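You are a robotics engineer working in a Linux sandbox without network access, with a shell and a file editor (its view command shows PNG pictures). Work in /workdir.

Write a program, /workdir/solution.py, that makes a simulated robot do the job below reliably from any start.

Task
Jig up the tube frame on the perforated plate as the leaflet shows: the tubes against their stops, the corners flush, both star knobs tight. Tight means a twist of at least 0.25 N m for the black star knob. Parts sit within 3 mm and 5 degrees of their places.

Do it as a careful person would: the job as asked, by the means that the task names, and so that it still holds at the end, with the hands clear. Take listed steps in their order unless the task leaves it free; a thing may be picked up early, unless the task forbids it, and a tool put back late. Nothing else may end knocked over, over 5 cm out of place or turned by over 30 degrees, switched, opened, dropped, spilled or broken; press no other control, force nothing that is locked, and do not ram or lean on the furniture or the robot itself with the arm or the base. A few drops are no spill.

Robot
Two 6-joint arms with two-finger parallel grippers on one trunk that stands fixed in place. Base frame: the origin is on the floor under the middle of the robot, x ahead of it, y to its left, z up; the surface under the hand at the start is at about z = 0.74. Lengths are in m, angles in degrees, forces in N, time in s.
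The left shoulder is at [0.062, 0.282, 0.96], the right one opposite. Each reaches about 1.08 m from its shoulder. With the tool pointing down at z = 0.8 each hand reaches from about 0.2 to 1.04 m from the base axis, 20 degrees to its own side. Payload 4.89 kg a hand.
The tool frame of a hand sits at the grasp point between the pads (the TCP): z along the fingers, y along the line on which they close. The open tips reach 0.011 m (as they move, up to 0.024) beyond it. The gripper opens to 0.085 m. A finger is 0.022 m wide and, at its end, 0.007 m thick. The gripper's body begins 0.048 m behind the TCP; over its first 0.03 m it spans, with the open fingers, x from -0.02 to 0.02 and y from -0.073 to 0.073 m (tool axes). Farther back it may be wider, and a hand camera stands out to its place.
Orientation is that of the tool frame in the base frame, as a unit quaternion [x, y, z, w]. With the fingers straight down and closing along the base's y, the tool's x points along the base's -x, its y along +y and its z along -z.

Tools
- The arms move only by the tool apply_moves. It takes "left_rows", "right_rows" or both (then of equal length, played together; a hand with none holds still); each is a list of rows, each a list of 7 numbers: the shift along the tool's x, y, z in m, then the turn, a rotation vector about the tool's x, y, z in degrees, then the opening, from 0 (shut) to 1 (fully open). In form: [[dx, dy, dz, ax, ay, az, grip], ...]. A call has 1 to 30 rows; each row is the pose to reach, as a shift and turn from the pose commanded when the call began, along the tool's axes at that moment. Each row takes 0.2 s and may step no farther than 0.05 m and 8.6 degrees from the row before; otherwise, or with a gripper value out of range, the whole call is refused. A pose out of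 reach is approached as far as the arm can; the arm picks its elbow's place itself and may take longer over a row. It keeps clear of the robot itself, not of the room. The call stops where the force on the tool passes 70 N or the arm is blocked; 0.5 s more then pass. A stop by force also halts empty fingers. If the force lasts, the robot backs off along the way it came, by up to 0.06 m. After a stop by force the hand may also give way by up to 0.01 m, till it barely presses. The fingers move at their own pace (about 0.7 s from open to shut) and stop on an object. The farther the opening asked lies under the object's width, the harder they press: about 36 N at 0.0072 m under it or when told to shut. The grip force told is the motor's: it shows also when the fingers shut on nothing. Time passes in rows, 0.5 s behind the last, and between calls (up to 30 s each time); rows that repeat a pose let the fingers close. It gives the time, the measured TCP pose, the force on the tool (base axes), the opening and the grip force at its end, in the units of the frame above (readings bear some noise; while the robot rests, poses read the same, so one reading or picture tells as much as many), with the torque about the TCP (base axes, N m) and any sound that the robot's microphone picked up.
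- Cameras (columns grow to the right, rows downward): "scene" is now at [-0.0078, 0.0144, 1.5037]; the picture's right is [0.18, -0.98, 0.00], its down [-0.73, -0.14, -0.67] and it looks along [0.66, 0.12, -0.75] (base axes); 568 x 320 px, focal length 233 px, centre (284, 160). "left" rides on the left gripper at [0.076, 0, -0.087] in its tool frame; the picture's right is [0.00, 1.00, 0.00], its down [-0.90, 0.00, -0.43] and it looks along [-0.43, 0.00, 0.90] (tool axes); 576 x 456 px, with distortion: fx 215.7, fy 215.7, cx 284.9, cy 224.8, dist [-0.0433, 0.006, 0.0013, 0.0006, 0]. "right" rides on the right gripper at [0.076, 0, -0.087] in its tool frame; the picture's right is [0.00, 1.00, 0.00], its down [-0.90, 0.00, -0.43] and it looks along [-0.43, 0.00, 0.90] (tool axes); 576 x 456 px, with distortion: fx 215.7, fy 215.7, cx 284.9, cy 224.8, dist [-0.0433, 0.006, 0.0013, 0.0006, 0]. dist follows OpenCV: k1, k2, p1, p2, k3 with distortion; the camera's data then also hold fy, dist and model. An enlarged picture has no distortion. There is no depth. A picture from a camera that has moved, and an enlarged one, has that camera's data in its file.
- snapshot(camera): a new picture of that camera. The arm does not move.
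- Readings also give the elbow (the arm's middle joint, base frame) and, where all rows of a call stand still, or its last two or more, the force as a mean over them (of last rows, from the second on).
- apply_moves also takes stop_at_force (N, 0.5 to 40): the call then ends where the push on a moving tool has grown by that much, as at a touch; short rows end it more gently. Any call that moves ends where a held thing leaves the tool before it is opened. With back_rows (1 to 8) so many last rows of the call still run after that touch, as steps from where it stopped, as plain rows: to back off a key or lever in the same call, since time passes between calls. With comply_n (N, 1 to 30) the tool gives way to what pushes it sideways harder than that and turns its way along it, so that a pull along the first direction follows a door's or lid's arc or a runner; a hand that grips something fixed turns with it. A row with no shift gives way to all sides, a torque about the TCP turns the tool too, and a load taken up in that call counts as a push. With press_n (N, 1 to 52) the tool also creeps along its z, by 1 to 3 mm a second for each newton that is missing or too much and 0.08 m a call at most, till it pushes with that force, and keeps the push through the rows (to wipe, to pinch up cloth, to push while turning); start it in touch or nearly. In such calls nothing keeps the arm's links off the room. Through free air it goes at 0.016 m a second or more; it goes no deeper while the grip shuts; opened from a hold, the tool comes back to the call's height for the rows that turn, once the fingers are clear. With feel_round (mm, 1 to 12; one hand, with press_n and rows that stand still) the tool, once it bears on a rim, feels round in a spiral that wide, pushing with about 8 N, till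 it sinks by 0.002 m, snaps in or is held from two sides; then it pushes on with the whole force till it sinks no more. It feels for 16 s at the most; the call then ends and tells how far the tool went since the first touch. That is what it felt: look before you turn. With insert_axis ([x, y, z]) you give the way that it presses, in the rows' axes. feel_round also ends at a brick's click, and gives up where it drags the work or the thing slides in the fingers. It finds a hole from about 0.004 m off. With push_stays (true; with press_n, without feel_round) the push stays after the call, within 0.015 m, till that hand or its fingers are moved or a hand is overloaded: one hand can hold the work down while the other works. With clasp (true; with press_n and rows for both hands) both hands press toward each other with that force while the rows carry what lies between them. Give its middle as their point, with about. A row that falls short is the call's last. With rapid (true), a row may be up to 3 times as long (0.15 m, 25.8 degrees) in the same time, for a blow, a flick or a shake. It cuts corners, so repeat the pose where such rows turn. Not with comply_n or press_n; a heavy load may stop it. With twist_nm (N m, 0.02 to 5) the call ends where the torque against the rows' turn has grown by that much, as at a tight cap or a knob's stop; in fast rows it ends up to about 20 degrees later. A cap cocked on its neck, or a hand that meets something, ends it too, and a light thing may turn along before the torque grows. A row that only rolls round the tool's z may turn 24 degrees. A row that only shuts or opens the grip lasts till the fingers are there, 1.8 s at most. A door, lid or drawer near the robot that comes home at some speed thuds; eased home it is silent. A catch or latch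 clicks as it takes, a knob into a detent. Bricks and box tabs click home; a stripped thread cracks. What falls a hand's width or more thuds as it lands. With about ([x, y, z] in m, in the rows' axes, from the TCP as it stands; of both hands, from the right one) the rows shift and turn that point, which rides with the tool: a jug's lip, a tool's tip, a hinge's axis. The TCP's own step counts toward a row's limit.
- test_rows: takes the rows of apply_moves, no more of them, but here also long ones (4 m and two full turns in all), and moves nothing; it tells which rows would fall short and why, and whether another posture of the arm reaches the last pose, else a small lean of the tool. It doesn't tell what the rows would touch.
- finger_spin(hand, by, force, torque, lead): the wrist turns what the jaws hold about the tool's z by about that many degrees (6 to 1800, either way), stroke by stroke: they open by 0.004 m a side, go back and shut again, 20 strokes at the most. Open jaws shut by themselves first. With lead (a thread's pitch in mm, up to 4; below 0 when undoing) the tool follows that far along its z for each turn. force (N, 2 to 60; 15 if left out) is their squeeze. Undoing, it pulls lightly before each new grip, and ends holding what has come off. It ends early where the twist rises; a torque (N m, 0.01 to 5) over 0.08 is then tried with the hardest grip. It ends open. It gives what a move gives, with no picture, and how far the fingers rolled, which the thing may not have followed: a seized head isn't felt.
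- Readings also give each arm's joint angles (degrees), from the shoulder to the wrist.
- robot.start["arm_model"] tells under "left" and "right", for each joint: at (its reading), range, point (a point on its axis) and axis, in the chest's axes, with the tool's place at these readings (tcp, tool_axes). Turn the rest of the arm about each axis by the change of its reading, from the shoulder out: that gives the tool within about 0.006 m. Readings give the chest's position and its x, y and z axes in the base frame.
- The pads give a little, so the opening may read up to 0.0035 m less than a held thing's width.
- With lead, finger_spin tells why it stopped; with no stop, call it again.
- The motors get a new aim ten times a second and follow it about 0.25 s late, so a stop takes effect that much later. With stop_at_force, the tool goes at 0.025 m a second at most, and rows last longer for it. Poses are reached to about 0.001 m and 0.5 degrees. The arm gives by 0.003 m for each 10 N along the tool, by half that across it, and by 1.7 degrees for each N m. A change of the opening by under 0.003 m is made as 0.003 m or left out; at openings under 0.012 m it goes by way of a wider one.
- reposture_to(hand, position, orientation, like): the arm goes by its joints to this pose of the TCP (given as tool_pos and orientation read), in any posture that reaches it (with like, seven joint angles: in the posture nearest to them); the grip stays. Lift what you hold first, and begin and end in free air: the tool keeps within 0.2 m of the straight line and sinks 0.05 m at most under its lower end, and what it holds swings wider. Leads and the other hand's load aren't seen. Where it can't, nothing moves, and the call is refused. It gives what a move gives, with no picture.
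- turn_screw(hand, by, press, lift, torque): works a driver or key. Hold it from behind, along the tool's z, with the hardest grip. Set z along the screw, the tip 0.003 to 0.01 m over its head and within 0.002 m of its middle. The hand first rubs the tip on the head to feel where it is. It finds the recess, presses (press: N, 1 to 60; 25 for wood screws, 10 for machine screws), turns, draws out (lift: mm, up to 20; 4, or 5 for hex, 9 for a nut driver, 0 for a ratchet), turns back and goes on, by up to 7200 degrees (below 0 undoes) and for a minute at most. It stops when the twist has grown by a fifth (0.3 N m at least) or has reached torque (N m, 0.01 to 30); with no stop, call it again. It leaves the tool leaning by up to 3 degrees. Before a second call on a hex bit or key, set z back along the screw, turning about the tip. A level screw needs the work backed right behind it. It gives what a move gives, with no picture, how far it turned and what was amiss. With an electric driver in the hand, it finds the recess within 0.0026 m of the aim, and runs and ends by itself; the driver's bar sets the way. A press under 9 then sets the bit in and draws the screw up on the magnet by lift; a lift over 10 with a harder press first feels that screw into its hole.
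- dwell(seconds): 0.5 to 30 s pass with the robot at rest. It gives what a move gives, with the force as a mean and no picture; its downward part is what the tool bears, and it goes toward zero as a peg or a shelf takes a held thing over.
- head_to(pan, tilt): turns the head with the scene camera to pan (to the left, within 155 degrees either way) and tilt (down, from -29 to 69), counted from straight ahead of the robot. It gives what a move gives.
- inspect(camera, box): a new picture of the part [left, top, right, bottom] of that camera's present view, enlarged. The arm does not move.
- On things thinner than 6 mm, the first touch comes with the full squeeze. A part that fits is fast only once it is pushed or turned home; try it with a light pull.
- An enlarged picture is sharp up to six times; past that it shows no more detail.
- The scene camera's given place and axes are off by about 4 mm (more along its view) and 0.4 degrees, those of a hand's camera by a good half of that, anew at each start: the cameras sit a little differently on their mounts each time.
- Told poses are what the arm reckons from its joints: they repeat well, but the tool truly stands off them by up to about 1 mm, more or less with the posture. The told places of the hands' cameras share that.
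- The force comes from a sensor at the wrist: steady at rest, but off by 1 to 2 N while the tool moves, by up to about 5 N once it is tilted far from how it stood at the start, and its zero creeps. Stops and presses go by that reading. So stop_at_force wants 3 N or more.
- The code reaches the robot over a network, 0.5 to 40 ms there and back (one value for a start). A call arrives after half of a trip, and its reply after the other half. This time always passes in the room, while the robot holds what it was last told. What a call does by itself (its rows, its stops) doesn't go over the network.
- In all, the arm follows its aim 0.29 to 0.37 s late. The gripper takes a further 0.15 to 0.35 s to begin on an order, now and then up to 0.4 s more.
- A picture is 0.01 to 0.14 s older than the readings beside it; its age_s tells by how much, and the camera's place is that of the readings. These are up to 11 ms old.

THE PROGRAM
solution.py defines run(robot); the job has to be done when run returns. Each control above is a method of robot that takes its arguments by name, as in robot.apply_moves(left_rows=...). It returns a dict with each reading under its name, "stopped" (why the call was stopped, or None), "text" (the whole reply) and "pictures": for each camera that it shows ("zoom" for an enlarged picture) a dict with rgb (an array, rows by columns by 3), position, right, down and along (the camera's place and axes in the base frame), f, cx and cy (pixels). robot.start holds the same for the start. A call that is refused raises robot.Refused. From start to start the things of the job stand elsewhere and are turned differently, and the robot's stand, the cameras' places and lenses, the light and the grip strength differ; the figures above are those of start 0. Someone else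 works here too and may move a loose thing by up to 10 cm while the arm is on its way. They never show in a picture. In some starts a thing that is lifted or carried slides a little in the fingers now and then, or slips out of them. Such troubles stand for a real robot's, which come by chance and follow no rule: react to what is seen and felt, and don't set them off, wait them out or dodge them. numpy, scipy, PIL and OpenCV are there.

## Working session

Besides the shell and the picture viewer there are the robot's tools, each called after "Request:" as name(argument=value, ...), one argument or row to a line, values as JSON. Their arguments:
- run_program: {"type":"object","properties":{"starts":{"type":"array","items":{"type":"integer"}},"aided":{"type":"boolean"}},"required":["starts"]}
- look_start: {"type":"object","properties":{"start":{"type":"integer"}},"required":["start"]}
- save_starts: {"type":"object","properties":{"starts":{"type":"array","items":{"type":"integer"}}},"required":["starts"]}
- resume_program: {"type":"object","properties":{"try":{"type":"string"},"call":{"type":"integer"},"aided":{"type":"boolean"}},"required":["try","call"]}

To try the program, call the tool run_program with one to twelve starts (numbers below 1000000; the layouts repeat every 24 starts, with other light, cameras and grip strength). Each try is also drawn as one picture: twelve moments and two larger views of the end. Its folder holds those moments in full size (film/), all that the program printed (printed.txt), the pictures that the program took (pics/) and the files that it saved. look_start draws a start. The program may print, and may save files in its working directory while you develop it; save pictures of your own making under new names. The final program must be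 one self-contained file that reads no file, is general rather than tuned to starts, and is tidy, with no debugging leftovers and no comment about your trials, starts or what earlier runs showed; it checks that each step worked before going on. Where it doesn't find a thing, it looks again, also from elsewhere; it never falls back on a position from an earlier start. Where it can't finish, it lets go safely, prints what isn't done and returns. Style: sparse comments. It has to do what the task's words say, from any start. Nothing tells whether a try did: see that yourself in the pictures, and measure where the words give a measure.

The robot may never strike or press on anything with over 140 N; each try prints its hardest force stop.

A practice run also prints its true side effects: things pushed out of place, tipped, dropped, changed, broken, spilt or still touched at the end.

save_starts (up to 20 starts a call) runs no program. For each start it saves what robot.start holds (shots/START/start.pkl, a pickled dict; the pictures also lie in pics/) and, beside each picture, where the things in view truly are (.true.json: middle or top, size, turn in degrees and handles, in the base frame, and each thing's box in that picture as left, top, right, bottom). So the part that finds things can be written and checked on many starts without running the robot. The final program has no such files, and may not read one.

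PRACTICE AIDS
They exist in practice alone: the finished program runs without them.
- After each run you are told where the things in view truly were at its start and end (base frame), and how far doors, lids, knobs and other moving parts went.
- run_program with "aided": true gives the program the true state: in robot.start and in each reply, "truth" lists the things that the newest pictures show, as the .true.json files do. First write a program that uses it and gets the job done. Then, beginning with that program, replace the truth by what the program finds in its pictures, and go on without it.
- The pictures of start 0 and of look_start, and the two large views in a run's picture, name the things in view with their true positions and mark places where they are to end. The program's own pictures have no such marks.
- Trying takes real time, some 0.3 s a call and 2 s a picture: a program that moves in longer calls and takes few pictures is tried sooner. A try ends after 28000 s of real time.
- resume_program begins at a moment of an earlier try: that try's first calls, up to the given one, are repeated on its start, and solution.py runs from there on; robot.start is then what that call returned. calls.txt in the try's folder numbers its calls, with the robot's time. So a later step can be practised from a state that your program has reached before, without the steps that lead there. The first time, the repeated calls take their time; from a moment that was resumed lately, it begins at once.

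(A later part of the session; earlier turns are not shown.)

Request:
run_program(
  starts=[156,157,158,159,160,161,162,163,164,165,166,167],
)

```text
start 156: the program ran to its end; ended at 884 s after 471 calls; force stops 0; side effects: none; picture: runs/043_start156/film.png
truly, at the start (base frame, m): silver stop middle [0.57, 0.23, 0.766], turned -90.0 degrees; silver stop middle [0.564, 0.14, 0.76], turned -17.0 degrees; silver stop middle [0.62, 0.23, 0.766], turned -90.0 degrees; silver stop middle [0.612, 0.14, 0.76], turned -52.0 degrees; silver stop middle [0.67, 0.23, 0.766], turned -90.0 degrees; silver stop middle [0.67, 0.18, 0.766], turned -90.0 degrees; brass locating pin middle [0.789, 0.235, 0.751], turned -90.0 degrees; brass locating pin middle [0.552, -0.004, 0.764], turned 9.0 degrees; long square tube middle [0.697, -0.261, 0.752], turned -172.0 degrees; short square tube middle [0.617, -0.428, 0.752], turned 5.0 degrees; orange clamp bar middle [0.655, 0.305, 0.746], turned -83.0 degrees; thrust ring middle [0.836, 0.339, 0.744], turned 145.0 degrees; long square tube middle [0.69, -0.334, 0.752], turned 1.0 degrees; short square tube middle [0.829, -0.421, 0.752], turned 9.0 degrees; orange clamp bar middle [0.709, 0.449, 0.746], turned 60.0 degrees; thrust ring middle [0.589, 0.384, 0.744], turned -116.0 degrees
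truly, at the end (base frame, m): silver stop middle [0.595, -0.15, 0.784], turned -123.0 degrees; silver stop middle [0.795, 0.05, 0.784], turned 20.0 degrees; silver stop middle [0.695, -0.2, 0.784], turned -127.0 degrees; silver stop middle [0.795, -0.15, 0.784], turned -135.0 degrees; silver stop middle [0.695, 0.1, 0.784], turned -125.0 degrees; silver stop middle [0.595, 0.05, 0.784], turned -98.0 degrees; brass locating pin middle [0.745, -0.05, 0.788], turned -168.0 degrees; brass locating pin middle [0.645, -0.05, 0.788], turned 32.0 degrees; long square tube middle [0.77, -0.05, 0.794], turned -90.0 degrees; short square tube middle [0.694, 0.075, 0.794], turned -1.0 degrees; orange clamp bar middle [0.695, 0.05, 0.813], turned -90.0 degrees; long square tube middle [0.62, -0.049, 0.794], turned 90.0 degrees; short square tube middle [0.695, -0.175, 0.794], turned 0.0 degrees; orange clamp bar middle [0.696, -0.15, 0.813], turned 90.0 degrees; thrust ring middle [0.695, -0.15, 0.823], turned -153.0 degrees; drilled cross plate middle [0.696, -0.05, 0.795], turned -90.0 degrees
The frame is jigged up and both knobs are tight.

start 157: the program ran to its end; ended at 842 s after 473 calls; force stops 0; side effects: none; picture: runs/043_start157/film.png
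truly, at the start (base frame, m): silver stop middle [0.557, 0.408, 0.752], turned 90.0 degrees; silver stop middle [0.61, 0.34, 0.76], turned -75.0 degrees; silver stop middle [0.67, 0.43, 0.766], turned -90.0 degrees; silver stop middle [0.67, 0.38, 0.766], turned -90.0 degrees; silver stop middle [0.72, 0.43, 0.766], turned -90.0 degrees; silver stop middle [0.72, 0.38, 0.766], turned -90.0 degrees; brass locating pin middle [0.622, 0.559, 0.764], turned -179.0 degrees; brass locating pin middle [0.94, 0.484, 0.764], turned -98.0 degrees; long square tube middle [0.772, -0.072, 0.752], turned 9.0 degrees; short square tube middle [0.68, -0.31, 0.752], turned 160.0 degrees; orange clamp bar middle [0.645, 0.509, 0.746], turned -90.0 degrees; thrust ring middle [0.978, 0.401, 0.744], turned 158.0 degrees; long square tube middle [0.74, -0.134, 0.752], turned 1.0 degrees; short square tube middle [0.992, -0.169, 0.752], turned -41.0 degrees; orange clamp bar middle [0.736, 0.631, 0.746], turned 45.0 degrees; thrust ring middle [0.952, 0.604, 0.744], turned -6.0 degrees
truly, at the end (base frame, m): silver stop middle [0.845, 0.05, 0.784], turned 19.0 degrees; silver stop middle [0.645, 0.25, 0.784], turned -22.0 degrees; silver stop middle [0.845, 0.25, 0.784], turned -98.0 degrees; silver stop middle [0.645, 0.05, 0.784], turned -144.0 degrees; silver stop middle [0.745, 0.0, 0.784], turned -144.0 degrees; silver stop middle [0.745, 0.3, 0.784], turned -157.0 degrees; brass locating pin middle [0.795, 0.15, 0.788], turned 151.0 degrees; brass locating pin middle [0.695, 0.15, 0.788], turned -128.0 degrees; long square tube middle [0.82, 0.149, 0.794], turned -90.0 degrees; short square tube middle [0.744, 0.275, 0.794], turned 179.0 degrees; orange clamp bar middle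 [0.745, 0.25, 0.813], turned -90.0 degrees; thrust ring middle [0.745, 0.05, 0.823], turned 142.0 degrees; long square tube middle [0.67, 0.15, 0.794], turned -90.0 degrees; short square tube middle [0.746, 0.025, 0.794], turned 1.0 degrees; orange clamp bar middle [0.745, 0.05, 0.813], turned 90.0 degrees; drilled cross plate middle [0.746, 0.15, 0.795], turned 90.0 degrees
The frame is jigged up and both knobs are tight.

start 158: the program ran to its end; ended at 888 s after 491 calls; force stops 0; side effects: none; picture: runs/043_start158/film.png
truly, at the start (base frame, m): silver stop middle [0.52, 0.23, 0.766], turned -90.0 degrees; silver stop middle [0.508, 0.105, 0.76], turned -57.0 degrees; silver stop middle [0.522, 0.284, 0.76], turned 90.0 degrees; silver stop middle [0.57, 0.18, 0.766], turned -90.0 degrees; silver stop middle [0.62, 0.23, 0.766], turned -90.0 degrees; silver stop middle [0.62, 0.18, 0.766], turned -90.0 degrees; brass locating pin middle [0.696, 0.361, 0.764], turned -5.0 degrees; brass locating pin middle [0.789, 0.022, 0.764], turned 113.0 degrees; long square tube middle [0.667, -0.258, 0.752], turned -6.0 degrees; short square tube middle [0.606, -0.427, 0.752], turned 144.0 degrees; orange clamp bar middle [0.8, 0.495, 0.746], turned 140.0 degrees; thrust ring middle [0.597, 0.322, 0.744], turned -98.0 degrees; long square tube middle [0.615, -0.333, 0.752], turned -3.0 degrees; short square tube middle [0.763, -0.409, 0.752], turned -166.0 degrees; orange clamp bar middle [0.574, 0.383, 0.746], turned -98.0 degrees; thrust ring middle [0.607, 0.443, 0.744], turned 179.0 degrees
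truly, at the end (base frame, m): silver stop middle [0.745, 0.05, 0.784], turned -112.0 degrees; silver stop middle [0.545, 0.05, 0.784], turned -18.0 degrees; silver stop middle [0.745, -0.15, 0.784], turned 59.0 degrees; silver stop middle [0.545, -0.15, 0.784], turned -102.0 degrees; silver stop middle [0.645, -0.2, 0.784], turned -90.0 degrees; silver stop middle [0.645, 0.1, 0.784], turned -81.0 degrees; brass locating pin middle [0.695, -0.05, 0.788], turned -43.0 degrees; brass locating pin middle [0.595, -0.05, 0.788], turned 83.0 degrees; long square tube middle [0.57, -0.051, 0.794], turned 90.0 degrees; short square tube middle [0.645, -0.175, 0.794], turned -180.0 degrees; orange clamp bar middle [0.645, -0.151, 0.813], turned 90.0 degrees; thrust ring middle [0.645, 0.05, 0.823], turned -121.0 degrees; long square tube middle [0.72, -0.05, 0.794], turned 90.0 degrees; short square tube middle [0.645, 0.075, 0.794], turned 179.0 degrees; orange clamp bar middle [0.646, 0.05, 0.813], turned -90.0 degrees; thrust ring middle [0.645, -0.15, 0.823], turned 126.0 degrees
the bar was missed; looking again
The frame is jigged up and both knobs are tight.

start 159: the program ran to its end; ended at 956 s after 528 calls; force stops 0; side effects: none; picture: runs/043_start159/film.png
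truly, at the start (base frame, m): silver stop middle [0.579, 0.407, 0.76], turned -102.0 degrees; silver stop middle [0.584, 0.32, 0.76], turned 153.0 degrees; silver stop middle [0.67, 0.38, 0.766], turned -90.0 degrees; silver stop middle [0.67, 0.33, 0.766], turned -90.0 degrees; silver stop middle [0.72, 0.38, 0.766], turned -90.0 degrees; silver stop middle [0.72, 0.33, 0.766], turned -90.0 degrees; brass locating pin middle [0.829, 0.567, 0.764], turned 145.0 degrees; brass locating pin middle [0.785, 0.463, 0.764], turned 132.0 degrees; long square tube middle [0.776, -0.107, 0.752], turned 10.0 degrees; short square tube middle [0.642, -0.253, 0.752], turned 4.0 degrees; orange clamp bar middle [0.652, 0.487, 0.746], turned -97.0 degrees; thrust ring middle [0.776, 0.521, 0.744], turned -117.0 degrees; long square tube middle [0.758, -0.19, 0.752], turned -3.0 degrees; short square tube middle [0.882, -0.274, 0.752], turned -6.0 degrees; orange clamp bar middle [0.698, 0.638, 0.746], turned -175.0 degrees; thrust ring middle [0.94, 0.365, 0.744], turned 138.0 degrees
truly, at the end (base frame, m): silver stop middle [0.845, 0.0, 0.784], turned -117.0 degrees; silver stop middle [0.645, 0.0, 0.784], turned 130.0 degrees; silver stop middle [0.845, 0.2, 0.784], turned -104.0 degrees; silver stop middle [0.645, 0.2, 0.784], turned -127.0 degrees; silver stop middle [0.745, -0.05, 0.784], turned -146.0 degrees; silver stop middle [0.745, 0.25, 0.784], turned -158.0 degrees; brass locating pin middle [0.795, 0.1, 0.788], turned 108.0 degrees; brass locating pin middle [0.695, 0.1, 0.788], turned 105.0 degrees; long square tube middle [0.67, 0.1, 0.794], turned -90.0 degrees; short square tube middle [0.745, 0.225, 0.794], turned 0.0 degrees; orange clamp bar middle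 [0.745, 0.199, 0.813], turned -90.0 degrees; thrust ring middle [0.745, 0.0, 0.823], turned -148.0 degrees; long square tube middle [0.82, 0.1, 0.794], turned -90.0 degrees; short square tube middle [0.746, -0.026, 0.794], turned 1.0 degrees; orange clamp bar middle [0.746, 0.0, 0.813], turned 90.0 degrees; thrust ring middle [0.745, 0.2, 0.823], turned 122.0 degrees
stopped in row 1 (left hand): the held thing left the tool; the commanded pose is now the measured one; looking again
stopped in row 7 (left hand): the held thing left the tool; the commanded pose is now the measured one; looking again
The frame is jigged up and both knobs are tight.

start 160: the program ran to its end; ended at 980 s after 539 calls; force stops 0; side effects: none; picture: runs/043_start160/film.png
truly, at the start (base frame, m): silver stop middle [0.52, 0.28, 0.766], turned -90.0 degrees; silver stop middle [0.515, 0.187, 0.76], turned 108.0 degrees; silver stop middle [0.57, 0.28, 0.766], turned -90.0 degrees; silver stop middle [0.57, 0.23, 0.766], turned -90.0 degrees; silver stop middle [0.62, 0.28, 0.766], turned -90.0 degrees; silver stop middle [0.62, 0.23, 0.766], turned -90.0 degrees; brass locating pin middle [0.778, 0.425, 0.764], turned -169.0 degrees; brass locating pin middle [0.721, 0.352, 0.764], turned 118.0 degrees; long square tube middle [0.63, -0.192, 0.752], turned -6.0 degrees; short square tube middle [0.545, -0.362, 0.752], turned 15.0 degrees; orange clamp bar middle [0.602, 0.356, 0.746], turned -93.0 degrees; thrust ring middle [0.706, 0.55, 0.744], turned -53.0 degrees; long square tube middle [0.7, -0.277, 0.752], turned -1.0 degrees; short square tube middle [0.711, -0.38, 0.752], turned -2.0 degrees; orange clamp bar middle [0.577, 0.44, 0.746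], turned -94.0 degrees; thrust ring middle [0.881, 0.441, 0.744], turned -168.0 degrees
truly, at the end (base frame, m): silver stop middle [0.745, -0.1, 0.784], turned -110.0 degrees; silver stop middle [0.545, 0.1, 0.784], turned 26.0 degrees; silver stop middle [0.745, 0.1, 0.784], turned -101.0 degrees; silver stop middle [0.545, -0.1, 0.784], turned -113.0 degrees; silver stop middle [0.645, -0.15, 0.784], turned -117.0 degrees; silver stop middle [0.645, 0.15, 0.784], turned -79.0 degrees; brass locating pin middle [0.695, 0.0, 0.788], turned 162.0 degrees; brass locating pin middle [0.595, 0.0, 0.788], turned 80.0 degrees; long square tube middle [0.57, -0.001, 0.794], turned 90.0 degrees; short square tube middle [0.645, 0.125, 0.794], turned 0.0 degrees; orange clamp bar middle [0.645, 0.1, 0.813], turned -90.0 degrees; thrust ring middle [0.645, -0.1, 0.823], turned -106.0 degrees; long square tube middle [0.72, 0.002, 0.794], turned 90.0 degrees; short square tube middle [0.645, -0.125, 0.794], turned 0.0 degrees; orange clamp bar middle [0.645, -0.1, 0.813], turned -90.0 degrees; drilled cross plate middle [0.645, 0.0, 0.795], turned 90.0 degrees
stopped in row 5 (left hand): the held thing left the tool; the commanded pose is now the measured one; looking again
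stopped in row 5 (right hand): the held thing left the tool; the commanded pose is now the measured one; looking again
The frame is jigged up and both knobs are tight.

start 161: the program ran to its end; ended at 805 s after 447 calls; force stops 0; side effects: none; picture: runs/043_start161/film.png
truly, at the start (base frame, m): silver stop middle [0.542, 0.403, 0.76], turned -125.0 degrees; silver stop middle [0.57, 0.28, 0.766], turned -90.0 degrees; silver stop middle [0.62, 0.33, 0.766], turned -90.0 degrees; silver stop middle [0.62, 0.28, 0.766], turned -90.0 degrees; silver stop middle [0.67, 0.33, 0.766], turned -90.0 degrees; silver stop middle [0.67, 0.28, 0.766], turned -90.0 degrees; brass locating pin middle [0.944, 0.468, 0.764], turned 125.0 degrees; brass locating pin middle [0.752, 0.479, 0.764], turned 119.0 degrees; long square tube middle [0.726, -0.163, 0.752], turned 12.0 degrees; short square tube middle [0.61, -0.307, 0.752], turned -4.0 degrees; orange clamp bar middle [0.657, 0.402, 0.746], turned -93.0 degrees; thrust ring middle [0.826, 0.533, 0.744], turned -177.0 degrees; long square tube middle [0.657, -0.243, 0.752], turned -2.0 degrees; short square tube middle [0.885, -0.351, 0.752], turned -13.0 degrees; orange clamp bar middle [0.628, 0.53, 0.746], turned 74.0 degrees; thrust ring middle [0.752, 0.532, 0.744], turned -164.0 degrees
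truly, at the end (base frame, m): silver stop middle [0.795, -0.05, 0.784], turned -154.0 degrees; silver stop middle [0.595, 0.15, 0.784], turned -97.0 degrees; silver stop middle [0.795, 0.15, 0.784], turned -99.0 degrees; silver stop middle [0.595, -0.05, 0.784], turned -89.0 degrees; silver stop middle [0.695, -0.1, 0.784], turned -135.0 degrees; silver stop middle [0.695, 0.2, 0.784], turned -98.0 degrees; brass locating pin middle [0.745, 0.05, 0.788], turned 94.0 degrees; brass locating pin middle [0.645, 0.05, 0.788], turned 81.0 degrees; long square tube middle [0.77, 0.049, 0.794], turned -90.0 degrees; short square tube middle [0.695, 0.175, 0.794], turned 0.0 degrees; orange clamp bar middle [0.695, 0.149, 0.813], turned -90.0 degrees; thrust ring middle [0.694, -0.05, 0.823], turned 139.0 degrees; long square tube middle [0.62, 0.05, 0.794], turned 90.0 degrees; short square tube middle [0.695, -0.075, 0.794], turned 0.0 degrees; orange clamp bar middle [0.694, -0.05, 0.813], turned 90.0 degrees; thrust ring middle [0.695, 0.149, 0.823], turned 159.0 degrees
The frame is jigged up and both knobs are tight.

start 162: the program ran to its end; ended at 994 s after 530 calls; force stops 0; side effects: none; picture: runs/043_start162/film.png
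truly, at the start (base frame, m): silver stop middle [0.511, 0.397, 0.752], turned -90.0 degrees; silver stop middle [0.56, 0.34, 0.76], turned 96.0 degrees; silver stop middle [0.62, 0.43, 0.766], turned -90.0 degrees; silver stop middle [0.62, 0.38, 0.766], turned -90.0 degrees; silver stop middle [0.67, 0.43, 0.766], turned -90.0 degrees; silver stop middle [0.67, 0.38, 0.766], turned -90.0 degrees; brass locating pin middle [0.587, 0.666, 0.764], turned 130.0 degrees; brass locating pin middle [0.862, 0.406, 0.764], turned -121.0 degrees; long square tube middle [0.715, -0.044, 0.752], turned 8.0 degrees; short square tube middle [0.674, -0.264, 0.752], turned 174.0 degrees; orange clamp bar middle [0.607, 0.501, 0.746], turned -96.0 degrees; thrust ring middle [0.999, 0.357, 0.744], turned 109.0 degrees; long square tube middle [0.689, -0.156, 0.752], turned 8.0 degrees; short square tube middle [0.86, -0.167, 0.752], turned 86.0 degrees; orange clamp bar middle [0.604, 0.587, 0.746], turned -98.0 degrees; thrust ring middle [0.839, 0.616, 0.744], turned -68.0 degrees
truly, at the end (base frame, m): silver stop middle [0.795, 0.05, 0.784], turned 18.0 degrees; silver stop middle [0.595, 0.25, 0.784], turned 155.0 degrees; silver stop middle [0.795, 0.25, 0.784], turned -99.0 degrees; silver stop middle [0.595, 0.05, 0.784], turned -113.0 degrees; silver stop middle [0.695, 0.0, 0.784], turned -144.0 degrees; silver stop middle [0.695, 0.3, 0.784], turned -126.0 degrees; brass locating pin middle [0.745, 0.15, 0.788], turned 77.0 degrees; brass locating pin middle [0.645, 0.15, 0.788], turned -143.0 degrees; long square tube middle [0.62, 0.15, 0.794], turned -90.0 degrees; short square tube middle [0.695, 0.275, 0.794], turned 179.0 degrees; orange clamp bar middle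 [0.695, 0.25, 0.813], turned -90.0 degrees; thrust ring middle [0.696, 0.05, 0.823], turned 118.0 degrees; long square tube middle [0.77, 0.15, 0.794], turned -90.0 degrees; short square tube middle [0.696, 0.024, 0.794], turned 0.0 degrees; orange clamp bar middle [0.696, 0.05, 0.813], turned -90.0 degrees; thrust ring middle [0.695, 0.25, 0.823], turned -98.0 degrees
the long tube was missed; looking again
The frame is jigged up and both knobs are tight.

start 163: the program ran to its end; ended at 946 s after 523 calls; force stops 0; side effects: none; picture: runs/043_start163/film.png
truly, at the start (base frame, m): silver stop middle [0.413, 0.295, 0.76], turned 146.0 degrees; silver stop middle [0.448, 0.18, 0.76], turned 172.0 degrees; silver stop middle [0.52, 0.28, 0.766], turned -90.0 degrees; silver stop middle [0.52, 0.23, 0.766], turned -90.0 degrees; silver stop middle [0.57, 0.28, 0.766], turned -90.0 degrees; silver stop middle [0.57, 0.23, 0.766], turned -90.0 degrees; brass locating pin middle [0.724, 0.444, 0.764], turned -2.0 degrees; brass locating pin middle [0.756, 0.386, 0.764], turned 60.0 degrees; long square tube middle [0.63, -0.207, 0.752], turned 11.0 degrees; short square tube middle [0.458, -0.46, 0.752], turned -115.0 degrees; orange clamp bar middle [0.53, 0.355, 0.746], turned -91.0 degrees; thrust ring middle [0.434, 0.549, 0.744], turned 33.0 degrees; long square tube middle [0.581, -0.285, 0.752], turned -4.0 degrees; short square tube middle [0.627, -0.356, 0.752], turned 3.0 degrees; orange clamp bar middle [0.537, 0.44, 0.746], turned -85.0 degrees; thrust ring middle [0.675, 0.361, 0.744], turned 155.0 degrees
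truly, at the end (base frame, m): silver stop middle [0.695, -0.1, 0.784], turned 120.0 degrees; silver stop middle [0.495, 0.1, 0.784], turned -156.0 degrees; silver stop middle [0.695, 0.1, 0.784], turned -100.0 degrees; silver stop middle [0.495, -0.1, 0.784], turned -98.0 degrees; silver stop middle [0.595, -0.15, 0.784], turned -126.0 degrees; silver stop middle [0.595, 0.15, 0.784], turned -102.0 degrees; brass locating pin middle [0.645, 0.0, 0.788], turned -35.0 degrees; brass locating pin middle [0.545, 0.0, 0.788], turned 26.0 degrees; long square tube middle [0.52, 0.0, 0.794], turned 90.0 degrees; short square tube middle [0.594, -0.125, 0.794], turned -179.0 degrees; orange clamp bar middle [0.595, 0.1, 0.813], turned -90.0 degrees; thrust ring middle [0.595, -0.101, 0.823], turned -35.0 degrees; long square tube middle [0.67, 0.002, 0.794], turned 90.0 degrees; short square tube middle [0.595, 0.125, 0.794], turned -1.0 degrees; orange clamp bar middle [0.595, -0.1, 0.813], turned -90.0 degrees; thrust ring middle [0.595, 0.1, 0.823], turned 125.0 degrees
stopped in row 3 (right hand): the held thing left the tool; the commanded pose is now the measured one; looking again
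stopped in row 3 (left hand): the held thing left the tool; the commanded pose is now the measured one; looking again
The frame is jigged up and both knobs are tight.

start 164: the program ran to its end; ended at 873 s after 463 calls; force stops 0; side effects: none; picture: runs/043_start164/film.png
truly, at the start (base frame, m): silver stop middle [0.578, 0.304, 0.76], turned 107.0 degrees; silver stop middle [0.575, 0.145, 0.76], turned 12.0 degrees; silver stop middle [0.67, 0.28, 0.766], turned -90.0 degrees; silver stop middle [0.692, 0.191, 0.76], turned 159.0 degrees; silver stop middle [0.72, 0.28, 0.766], turned -90.0 degrees; silver stop middle [0.72, 0.23, 0.766], turned -90.0 degrees; brass locating pin middle [0.656, 0.549, 0.764], turned -178.0 degrees; brass locating pin middle [0.984, 0.363, 0.764], turned -82.0 degrees; long square tube middle [0.754, -0.225, 0.752], turned -2.0 degrees; short square tube middle [0.626, -0.385, 0.752], turned -26.0 degrees; orange clamp bar middle [0.693, 0.357, 0.746], turned -94.0 degrees; thrust ring middle [0.581, 0.213, 0.744], turned 156.0 degrees; long square tube middle [0.757, -0.274, 0.752], turned -2.0 degrees; short square tube middle [0.978, -0.254, 0.752], turned 170.0 degrees; orange clamp bar middle [0.887, 0.558, 0.746], turned -65.0 degrees; thrust ring middle [0.704, 0.474, 0.744], turned 88.0 degrees
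truly, at the end (base frame, m): silver stop middle [0.845, -0.1, 0.784], turned 83.0 degrees; silver stop middle [0.645, 0.1, 0.784], turned 5.0 degrees; silver stop middle [0.845, 0.1, 0.784], turned -102.0 degrees; silver stop middle [0.645, -0.1, 0.784], turned 91.0 degrees; silver stop middle [0.745, -0.15, 0.784], turned -135.0 degrees; silver stop middle [0.745, 0.15, 0.784], turned -100.0 degrees; brass locating pin middle [0.795, 0.0, 0.788], turned 139.0 degrees; brass locating pin middle [0.695, 0.0, 0.788], turned -112.0 degrees; long square tube middle [0.82, 0.001, 0.794], turned 90.0 degrees; short square tube middle [0.745, 0.125, 0.794], turned 0.0 degrees; orange clamp bar middle [0.745, 0.099, 0.813], turned -90.0 degrees; thrust ring middle [0.744, 0.1, 0.823], turned 134.0 degrees; long square tube middle [0.67, 0.0, 0.794], turned 90.0 degrees; short square tube middle [0.746, -0.125, 0.794], turned -180.0 degrees; orange clamp bar middle [0.745, -0.1, 0.813], turned -90.0 degrees; thrust ring middle [0.745, -0.101, 0.823], turned 43.0 degrees
The frame is jigged up and both knobs are tight.

start 165: the program ran to its end; ended at 1234 s after 665 calls; force stops 0; side effects: none; picture: runs/043_start165/film.png
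truly, at the start (base frame, m): silver stop middle [0.52, 0.23, 0.766], turned -90.0 degrees; silver stop middle [0.52, 0.18, 0.766], turned -90.0 degrees; silver stop middle [0.57, 0.23, 0.766], turned -90.0 degrees; silver stop middle [0.57, 0.18, 0.766], turned -90.0 degrees; silver stop middle [0.707, 0.324, 0.76], turned 118.0 degrees; silver stop middle [0.62, 0.18, 0.766], turned -90.0 degrees; brass locating pin middle [0.463, 0.058, 0.764], turned 52.0 degrees; brass locating pin middle [0.923, 0.254, 0.764], turned 120.0 degrees; long square tube middle [0.651, -0.272, 0.752], turned 6.0 degrees; short square tube middle [0.573, -0.448, 0.752], turned -23.0 degrees; orange clamp bar middle [0.551, 0.3, 0.746], turned -87.0 degrees; thrust ring middle [0.734, 0.399, 0.744], turned 57.0 degrees; long square tube middle [0.67, -0.342, 0.752], turned 0.0 degrees; short square tube middle [0.837, -0.403, 0.752], turned -164.0 degrees; orange clamp bar middle [0.555, 0.455, 0.746], turned -46.0 degrees; thrust ring middle [0.785, 0.187, 0.744], turned 110.0 degrees
truly, at the end (base frame, m): silver stop middle [0.745, -0.15, 0.784], turned -22.0 degrees; silver stop middle [0.545, -0.15, 0.784], turned -113.0 degrees; silver stop middle [0.645, -0.2, 0.784], turned -99.0 degrees; silver stop middle [0.545, 0.05, 0.784], turned -87.0 degrees; silver stop middle [0.745, 0.05, 0.784], turned 101.0 degrees; silver stop middle [0.645, 0.1, 0.784], turned -80.0 degrees; brass locating pin middle [0.595, -0.05, 0.788], turned 53.0 degrees; brass locating pin middle [0.695, -0.05, 0.788], turned -168.0 degrees; long square tube middle [0.72, -0.049, 0.794], turned 90.0 degrees; short square tube middle [0.644, -0.175, 0.794], turned 0.0 degrees; orange clamp bar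 middle [0.645, 0.05, 0.813], turned -90.0 degrees; thrust ring middle [0.645, -0.15, 0.823], turned 12.0 degrees; long square tube middle [0.57, -0.05, 0.794], turned 90.0 degrees; short square tube middle [0.645, 0.075, 0.794], turned 180.0 degrees; orange clamp bar middle [0.645, -0.151, 0.813], turned -90.0 degrees; thrust ring middle [0.646, 0.05, 0.823], turned 96.0 degrees
stopped in row 5 (left hand): the held thing left the tool; the commanded pose is now the measured one; looking again
stopped in row 12 (left hand): the held thing left the tool; the commanded pose is now the measured one; looking again
stopped in row 4 (right hand): the held thing left the tool; the commanded pose is now the measured one; looking again
stopped in row 6 (right hand): the held thing left the tool; the commanded pose is now the measured one; looking again
The frame is jigged up and both knobs are tight.

start 166: the program ran to its end; ended at 798 s after 451 calls; force stops 0; side effects: none; picture: runs/043_start166/film.png
truly, at the start (base frame, m): silver stop middle [0.505, 0.401, 0.76], turned 103.0 degrees; silver stop middle [0.524, 0.28, 0.76], turned 128.0 degrees; silver stop middle [0.62, 0.33, 0.766], turned -90.0 degrees; silver stop middle [0.62, 0.28, 0.766], turned -90.0 degrees; silver stop middle [0.67, 0.33, 0.766], turned -90.0 degrees; silver stop middle [0.67, 0.28, 0.766], turned -90.0 degrees; brass locating pin middle [0.839, 0.464, 0.764], turned -55.0 degrees; brass locating pin middle [0.828, 0.372, 0.764], turned -174.0 degrees; long square tube middle [0.7, -0.147, 0.752], turned -5.0 degrees; short square tube middle [0.584, -0.301, 0.752], turned -16.0 degrees; orange clamp bar middle [0.625, 0.402, 0.746], turned -96.0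 degrees; thrust ring middle [0.852, 0.518, 0.744], turned -38.0 degrees; long square tube middle [0.778, -0.223, 0.752], turned -5.0 degrees; short square tube middle [0.83, -0.302, 0.752], turned 166.0 degrees; orange clamp bar middle [0.598, 0.534, 0.746], turned 66.0 degrees; thrust ring middle [0.736, 0.563, 0.744], turned 80.0 degrees
truly, at the end (base frame, m): silver stop middle [0.795, -0.05, 0.784], turned 76.0 degrees; silver stop middle [0.595, -0.05, 0.784], turned 103.0 degrees; silver stop middle [0.795, 0.15, 0.784], turned -98.0 degrees; silver stop middle [0.595, 0.15, 0.784], turned -104.0 degrees; silver stop middle [0.695, -0.1, 0.784], turned -135.0 degrees; silver stop middle [0.695, 0.2, 0.784], turned -98.0 degrees; brass locating pin middle [0.745, 0.05, 0.788], turned -85.0 degrees; brass locating pin middle [0.645, 0.05, 0.788], turned 156.0 degrees; long square tube middle [0.62, 0.051, 0.794], turned 90.0 degrees; short square tube middle [0.695, 0.175, 0.794], turned -1.0 degrees; orange clamp bar middle [0.695, 0.15, 0.813], turned -90.0 degrees; thrust ring middle [0.696, 0.15, 0.823], turned -69.0 degrees; long square tube middle [0.77, 0.052, 0.794], turned 90.0 degrees; short square tube middle [0.695, -0.075, 0.794], turned 180.0 degrees; orange clamp bar middle [0.695, -0.05, 0.813], turned 90.0 degrees; thrust ring middle [0.696, -0.05, 0.823], turned 28.0 degrees
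The frame is jigged up and both knobs are tight.

start 167: the program ran to its end; ended at 1117 s after 572 calls; force stops 0; side effects: none; picture: runs/043_start167/film.png
truly, at the start (base frame, m): silver stop middle [0.62, 0.38, 0.766], turned -90.0 degrees; silver stop middle [0.62, 0.33, 0.766], turned -90.0 degrees; silver stop middle [0.67, 0.38, 0.766], turned -90.0 degrees; silver stop middle [0.666, 0.293, 0.76], turned -180.0 degrees; silver stop middle [0.849, 0.412, 0.76], turned 172.0 degrees; silver stop middle [0.72, 0.33, 0.766], turned -90.0 degrees; brass locating pin middle [0.607, 0.092, 0.764], turned 147.0 degrees; brass locating pin middle [0.893, 0.3, 0.764], turned 142.0 degrees; long square tube middle [0.742, -0.103, 0.752], turned -179.0 degrees; short square tube middle [0.741, -0.236, 0.752], turned -7.0 degrees; orange clamp bar middle [0.646, 0.446, 0.746], turned -94.0 degrees; thrust ring middle [0.699, 0.589, 0.744], turned 38.0 degrees; long square tube middle [0.71, -0.168, 0.752], turned -1.0 degrees; short square tube middle [0.91, -0.241, 0.752], turned -6.0 degrees; orange clamp bar middle [0.949, 0.525, 0.746], turned 93.0 degrees; thrust ring middle [0.8, 0.665, 0.744], turned -105.0 degrees
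truly, at the end (base frame, m): silver stop middle [0.745, -0.05, 0.784], turned -145.0 degrees; silver stop middle [0.645, 0.2, 0.784], turned -99.0 degrees; silver stop middle [0.745, 0.25, 0.784], turned -135.0 degrees; silver stop middle [0.845, 0.0, 0.784], turned -104.0 degrees; silver stop middle [0.845, 0.2, 0.784], turned 157.0 degrees; silver stop middle [0.645, 0.0, 0.784], turned -112.0 degrees; brass locating pin middle [0.695, 0.1, 0.788], turned 132.0 degrees; brass locating pin middle [0.795, 0.1, 0.788], turned 132.0 degrees; long square tube middle [0.67, 0.1, 0.794], turned -90.0 degrees; short square tube middle [0.746, 0.225, 0.794], turned -1.0 degrees; orange clamp bar middle [0.746, 0.2, 0.813], turned -90.0 degrees; thrust ring middle [0.745, 0.199, 0.823], turned 14.0 degrees; long square tube middle [0.82, 0.1, 0.794], turned -90.0 degrees; short square tube middle [0.745, -0.026, 0.794], turned 0.0 degrees; orange clamp bar middle [0.745, 0.0, 0.813], turned 90.0 degrees; thrust ring middle [0.745, -0.001, 0.823], turned -158.0 degrees
stopped in row 4 (left hand): the held thing left the tool; the commanded pose is now the measured one; looking again
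stopped in row 4 (left hand): the held thing left the tool; the commanded pose is now the measured one; looking again
the long tube is no longer there; looking again
The frame is jigged up and both knobs are tight.
```

```bash
cd /workdir && cat ends.py && bash -c 'python ends.py 043_start{156..167}' && for p in "left the tool" "in the way" "was missed" "no longer there" "Stopped" "Not done"; do echo "$p: $(cat runs/043_*/printed.txt | grep -c "$p") in $(grep -l "$p" runs/043_*/printed.txt | wc -l)"; done
```

```text
import sys,glob,cv2,numpy as np
rows=[]
for r in sys.argv[1:]:
    z=sorted(glob.glob(f'runs/{r}/pics/*_zoom.png'),key=lambda f:int(f.split('/')[-1].split('_')[0]))
    a=cv2.resize(cv2.imread(z[-1]),(380,300))
    s=cv2.imread(sorted(glob.glob(f'runs/{r}/film/*.png'))[-1]); h,w=s.shape[:2]
    hsv=cv2.cvtColor(s,cv2.COLOR_BGR2HSV); m=(hsv[...,0]>5)&(hsv[...,0]<16)&(hsv[...,1]>170)&(hsv[...,2]>110)
    y,x=np.median(np.argwhere(m),0).astype(int) if m.any() else (h//2,w//2); k=w//11
    c=cv2.resize(s[max(y-k,0):y+k,max(x-k,0):x+k],(300,300),interpolation=cv2.INTER_CUBIC)
    im=np.hstack([a,c]); cv2.putText(im,r,(4,16),0,.6,(255,0,255),2); rows.append(im)
while len(rows)%2: rows.append(rows[0]*0)
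cv2.imwrite('v/ends.png',np.vstack([np.hstack(rows[i:i+2]) for i in range(0,len(rows),2)]))
left the tool: 12 in 5
in the way: 0 in 0
was missed: 2 in 2
no longer there: 1 in 1
Stopped: 0 in 0
Not done: 0 in 0
```

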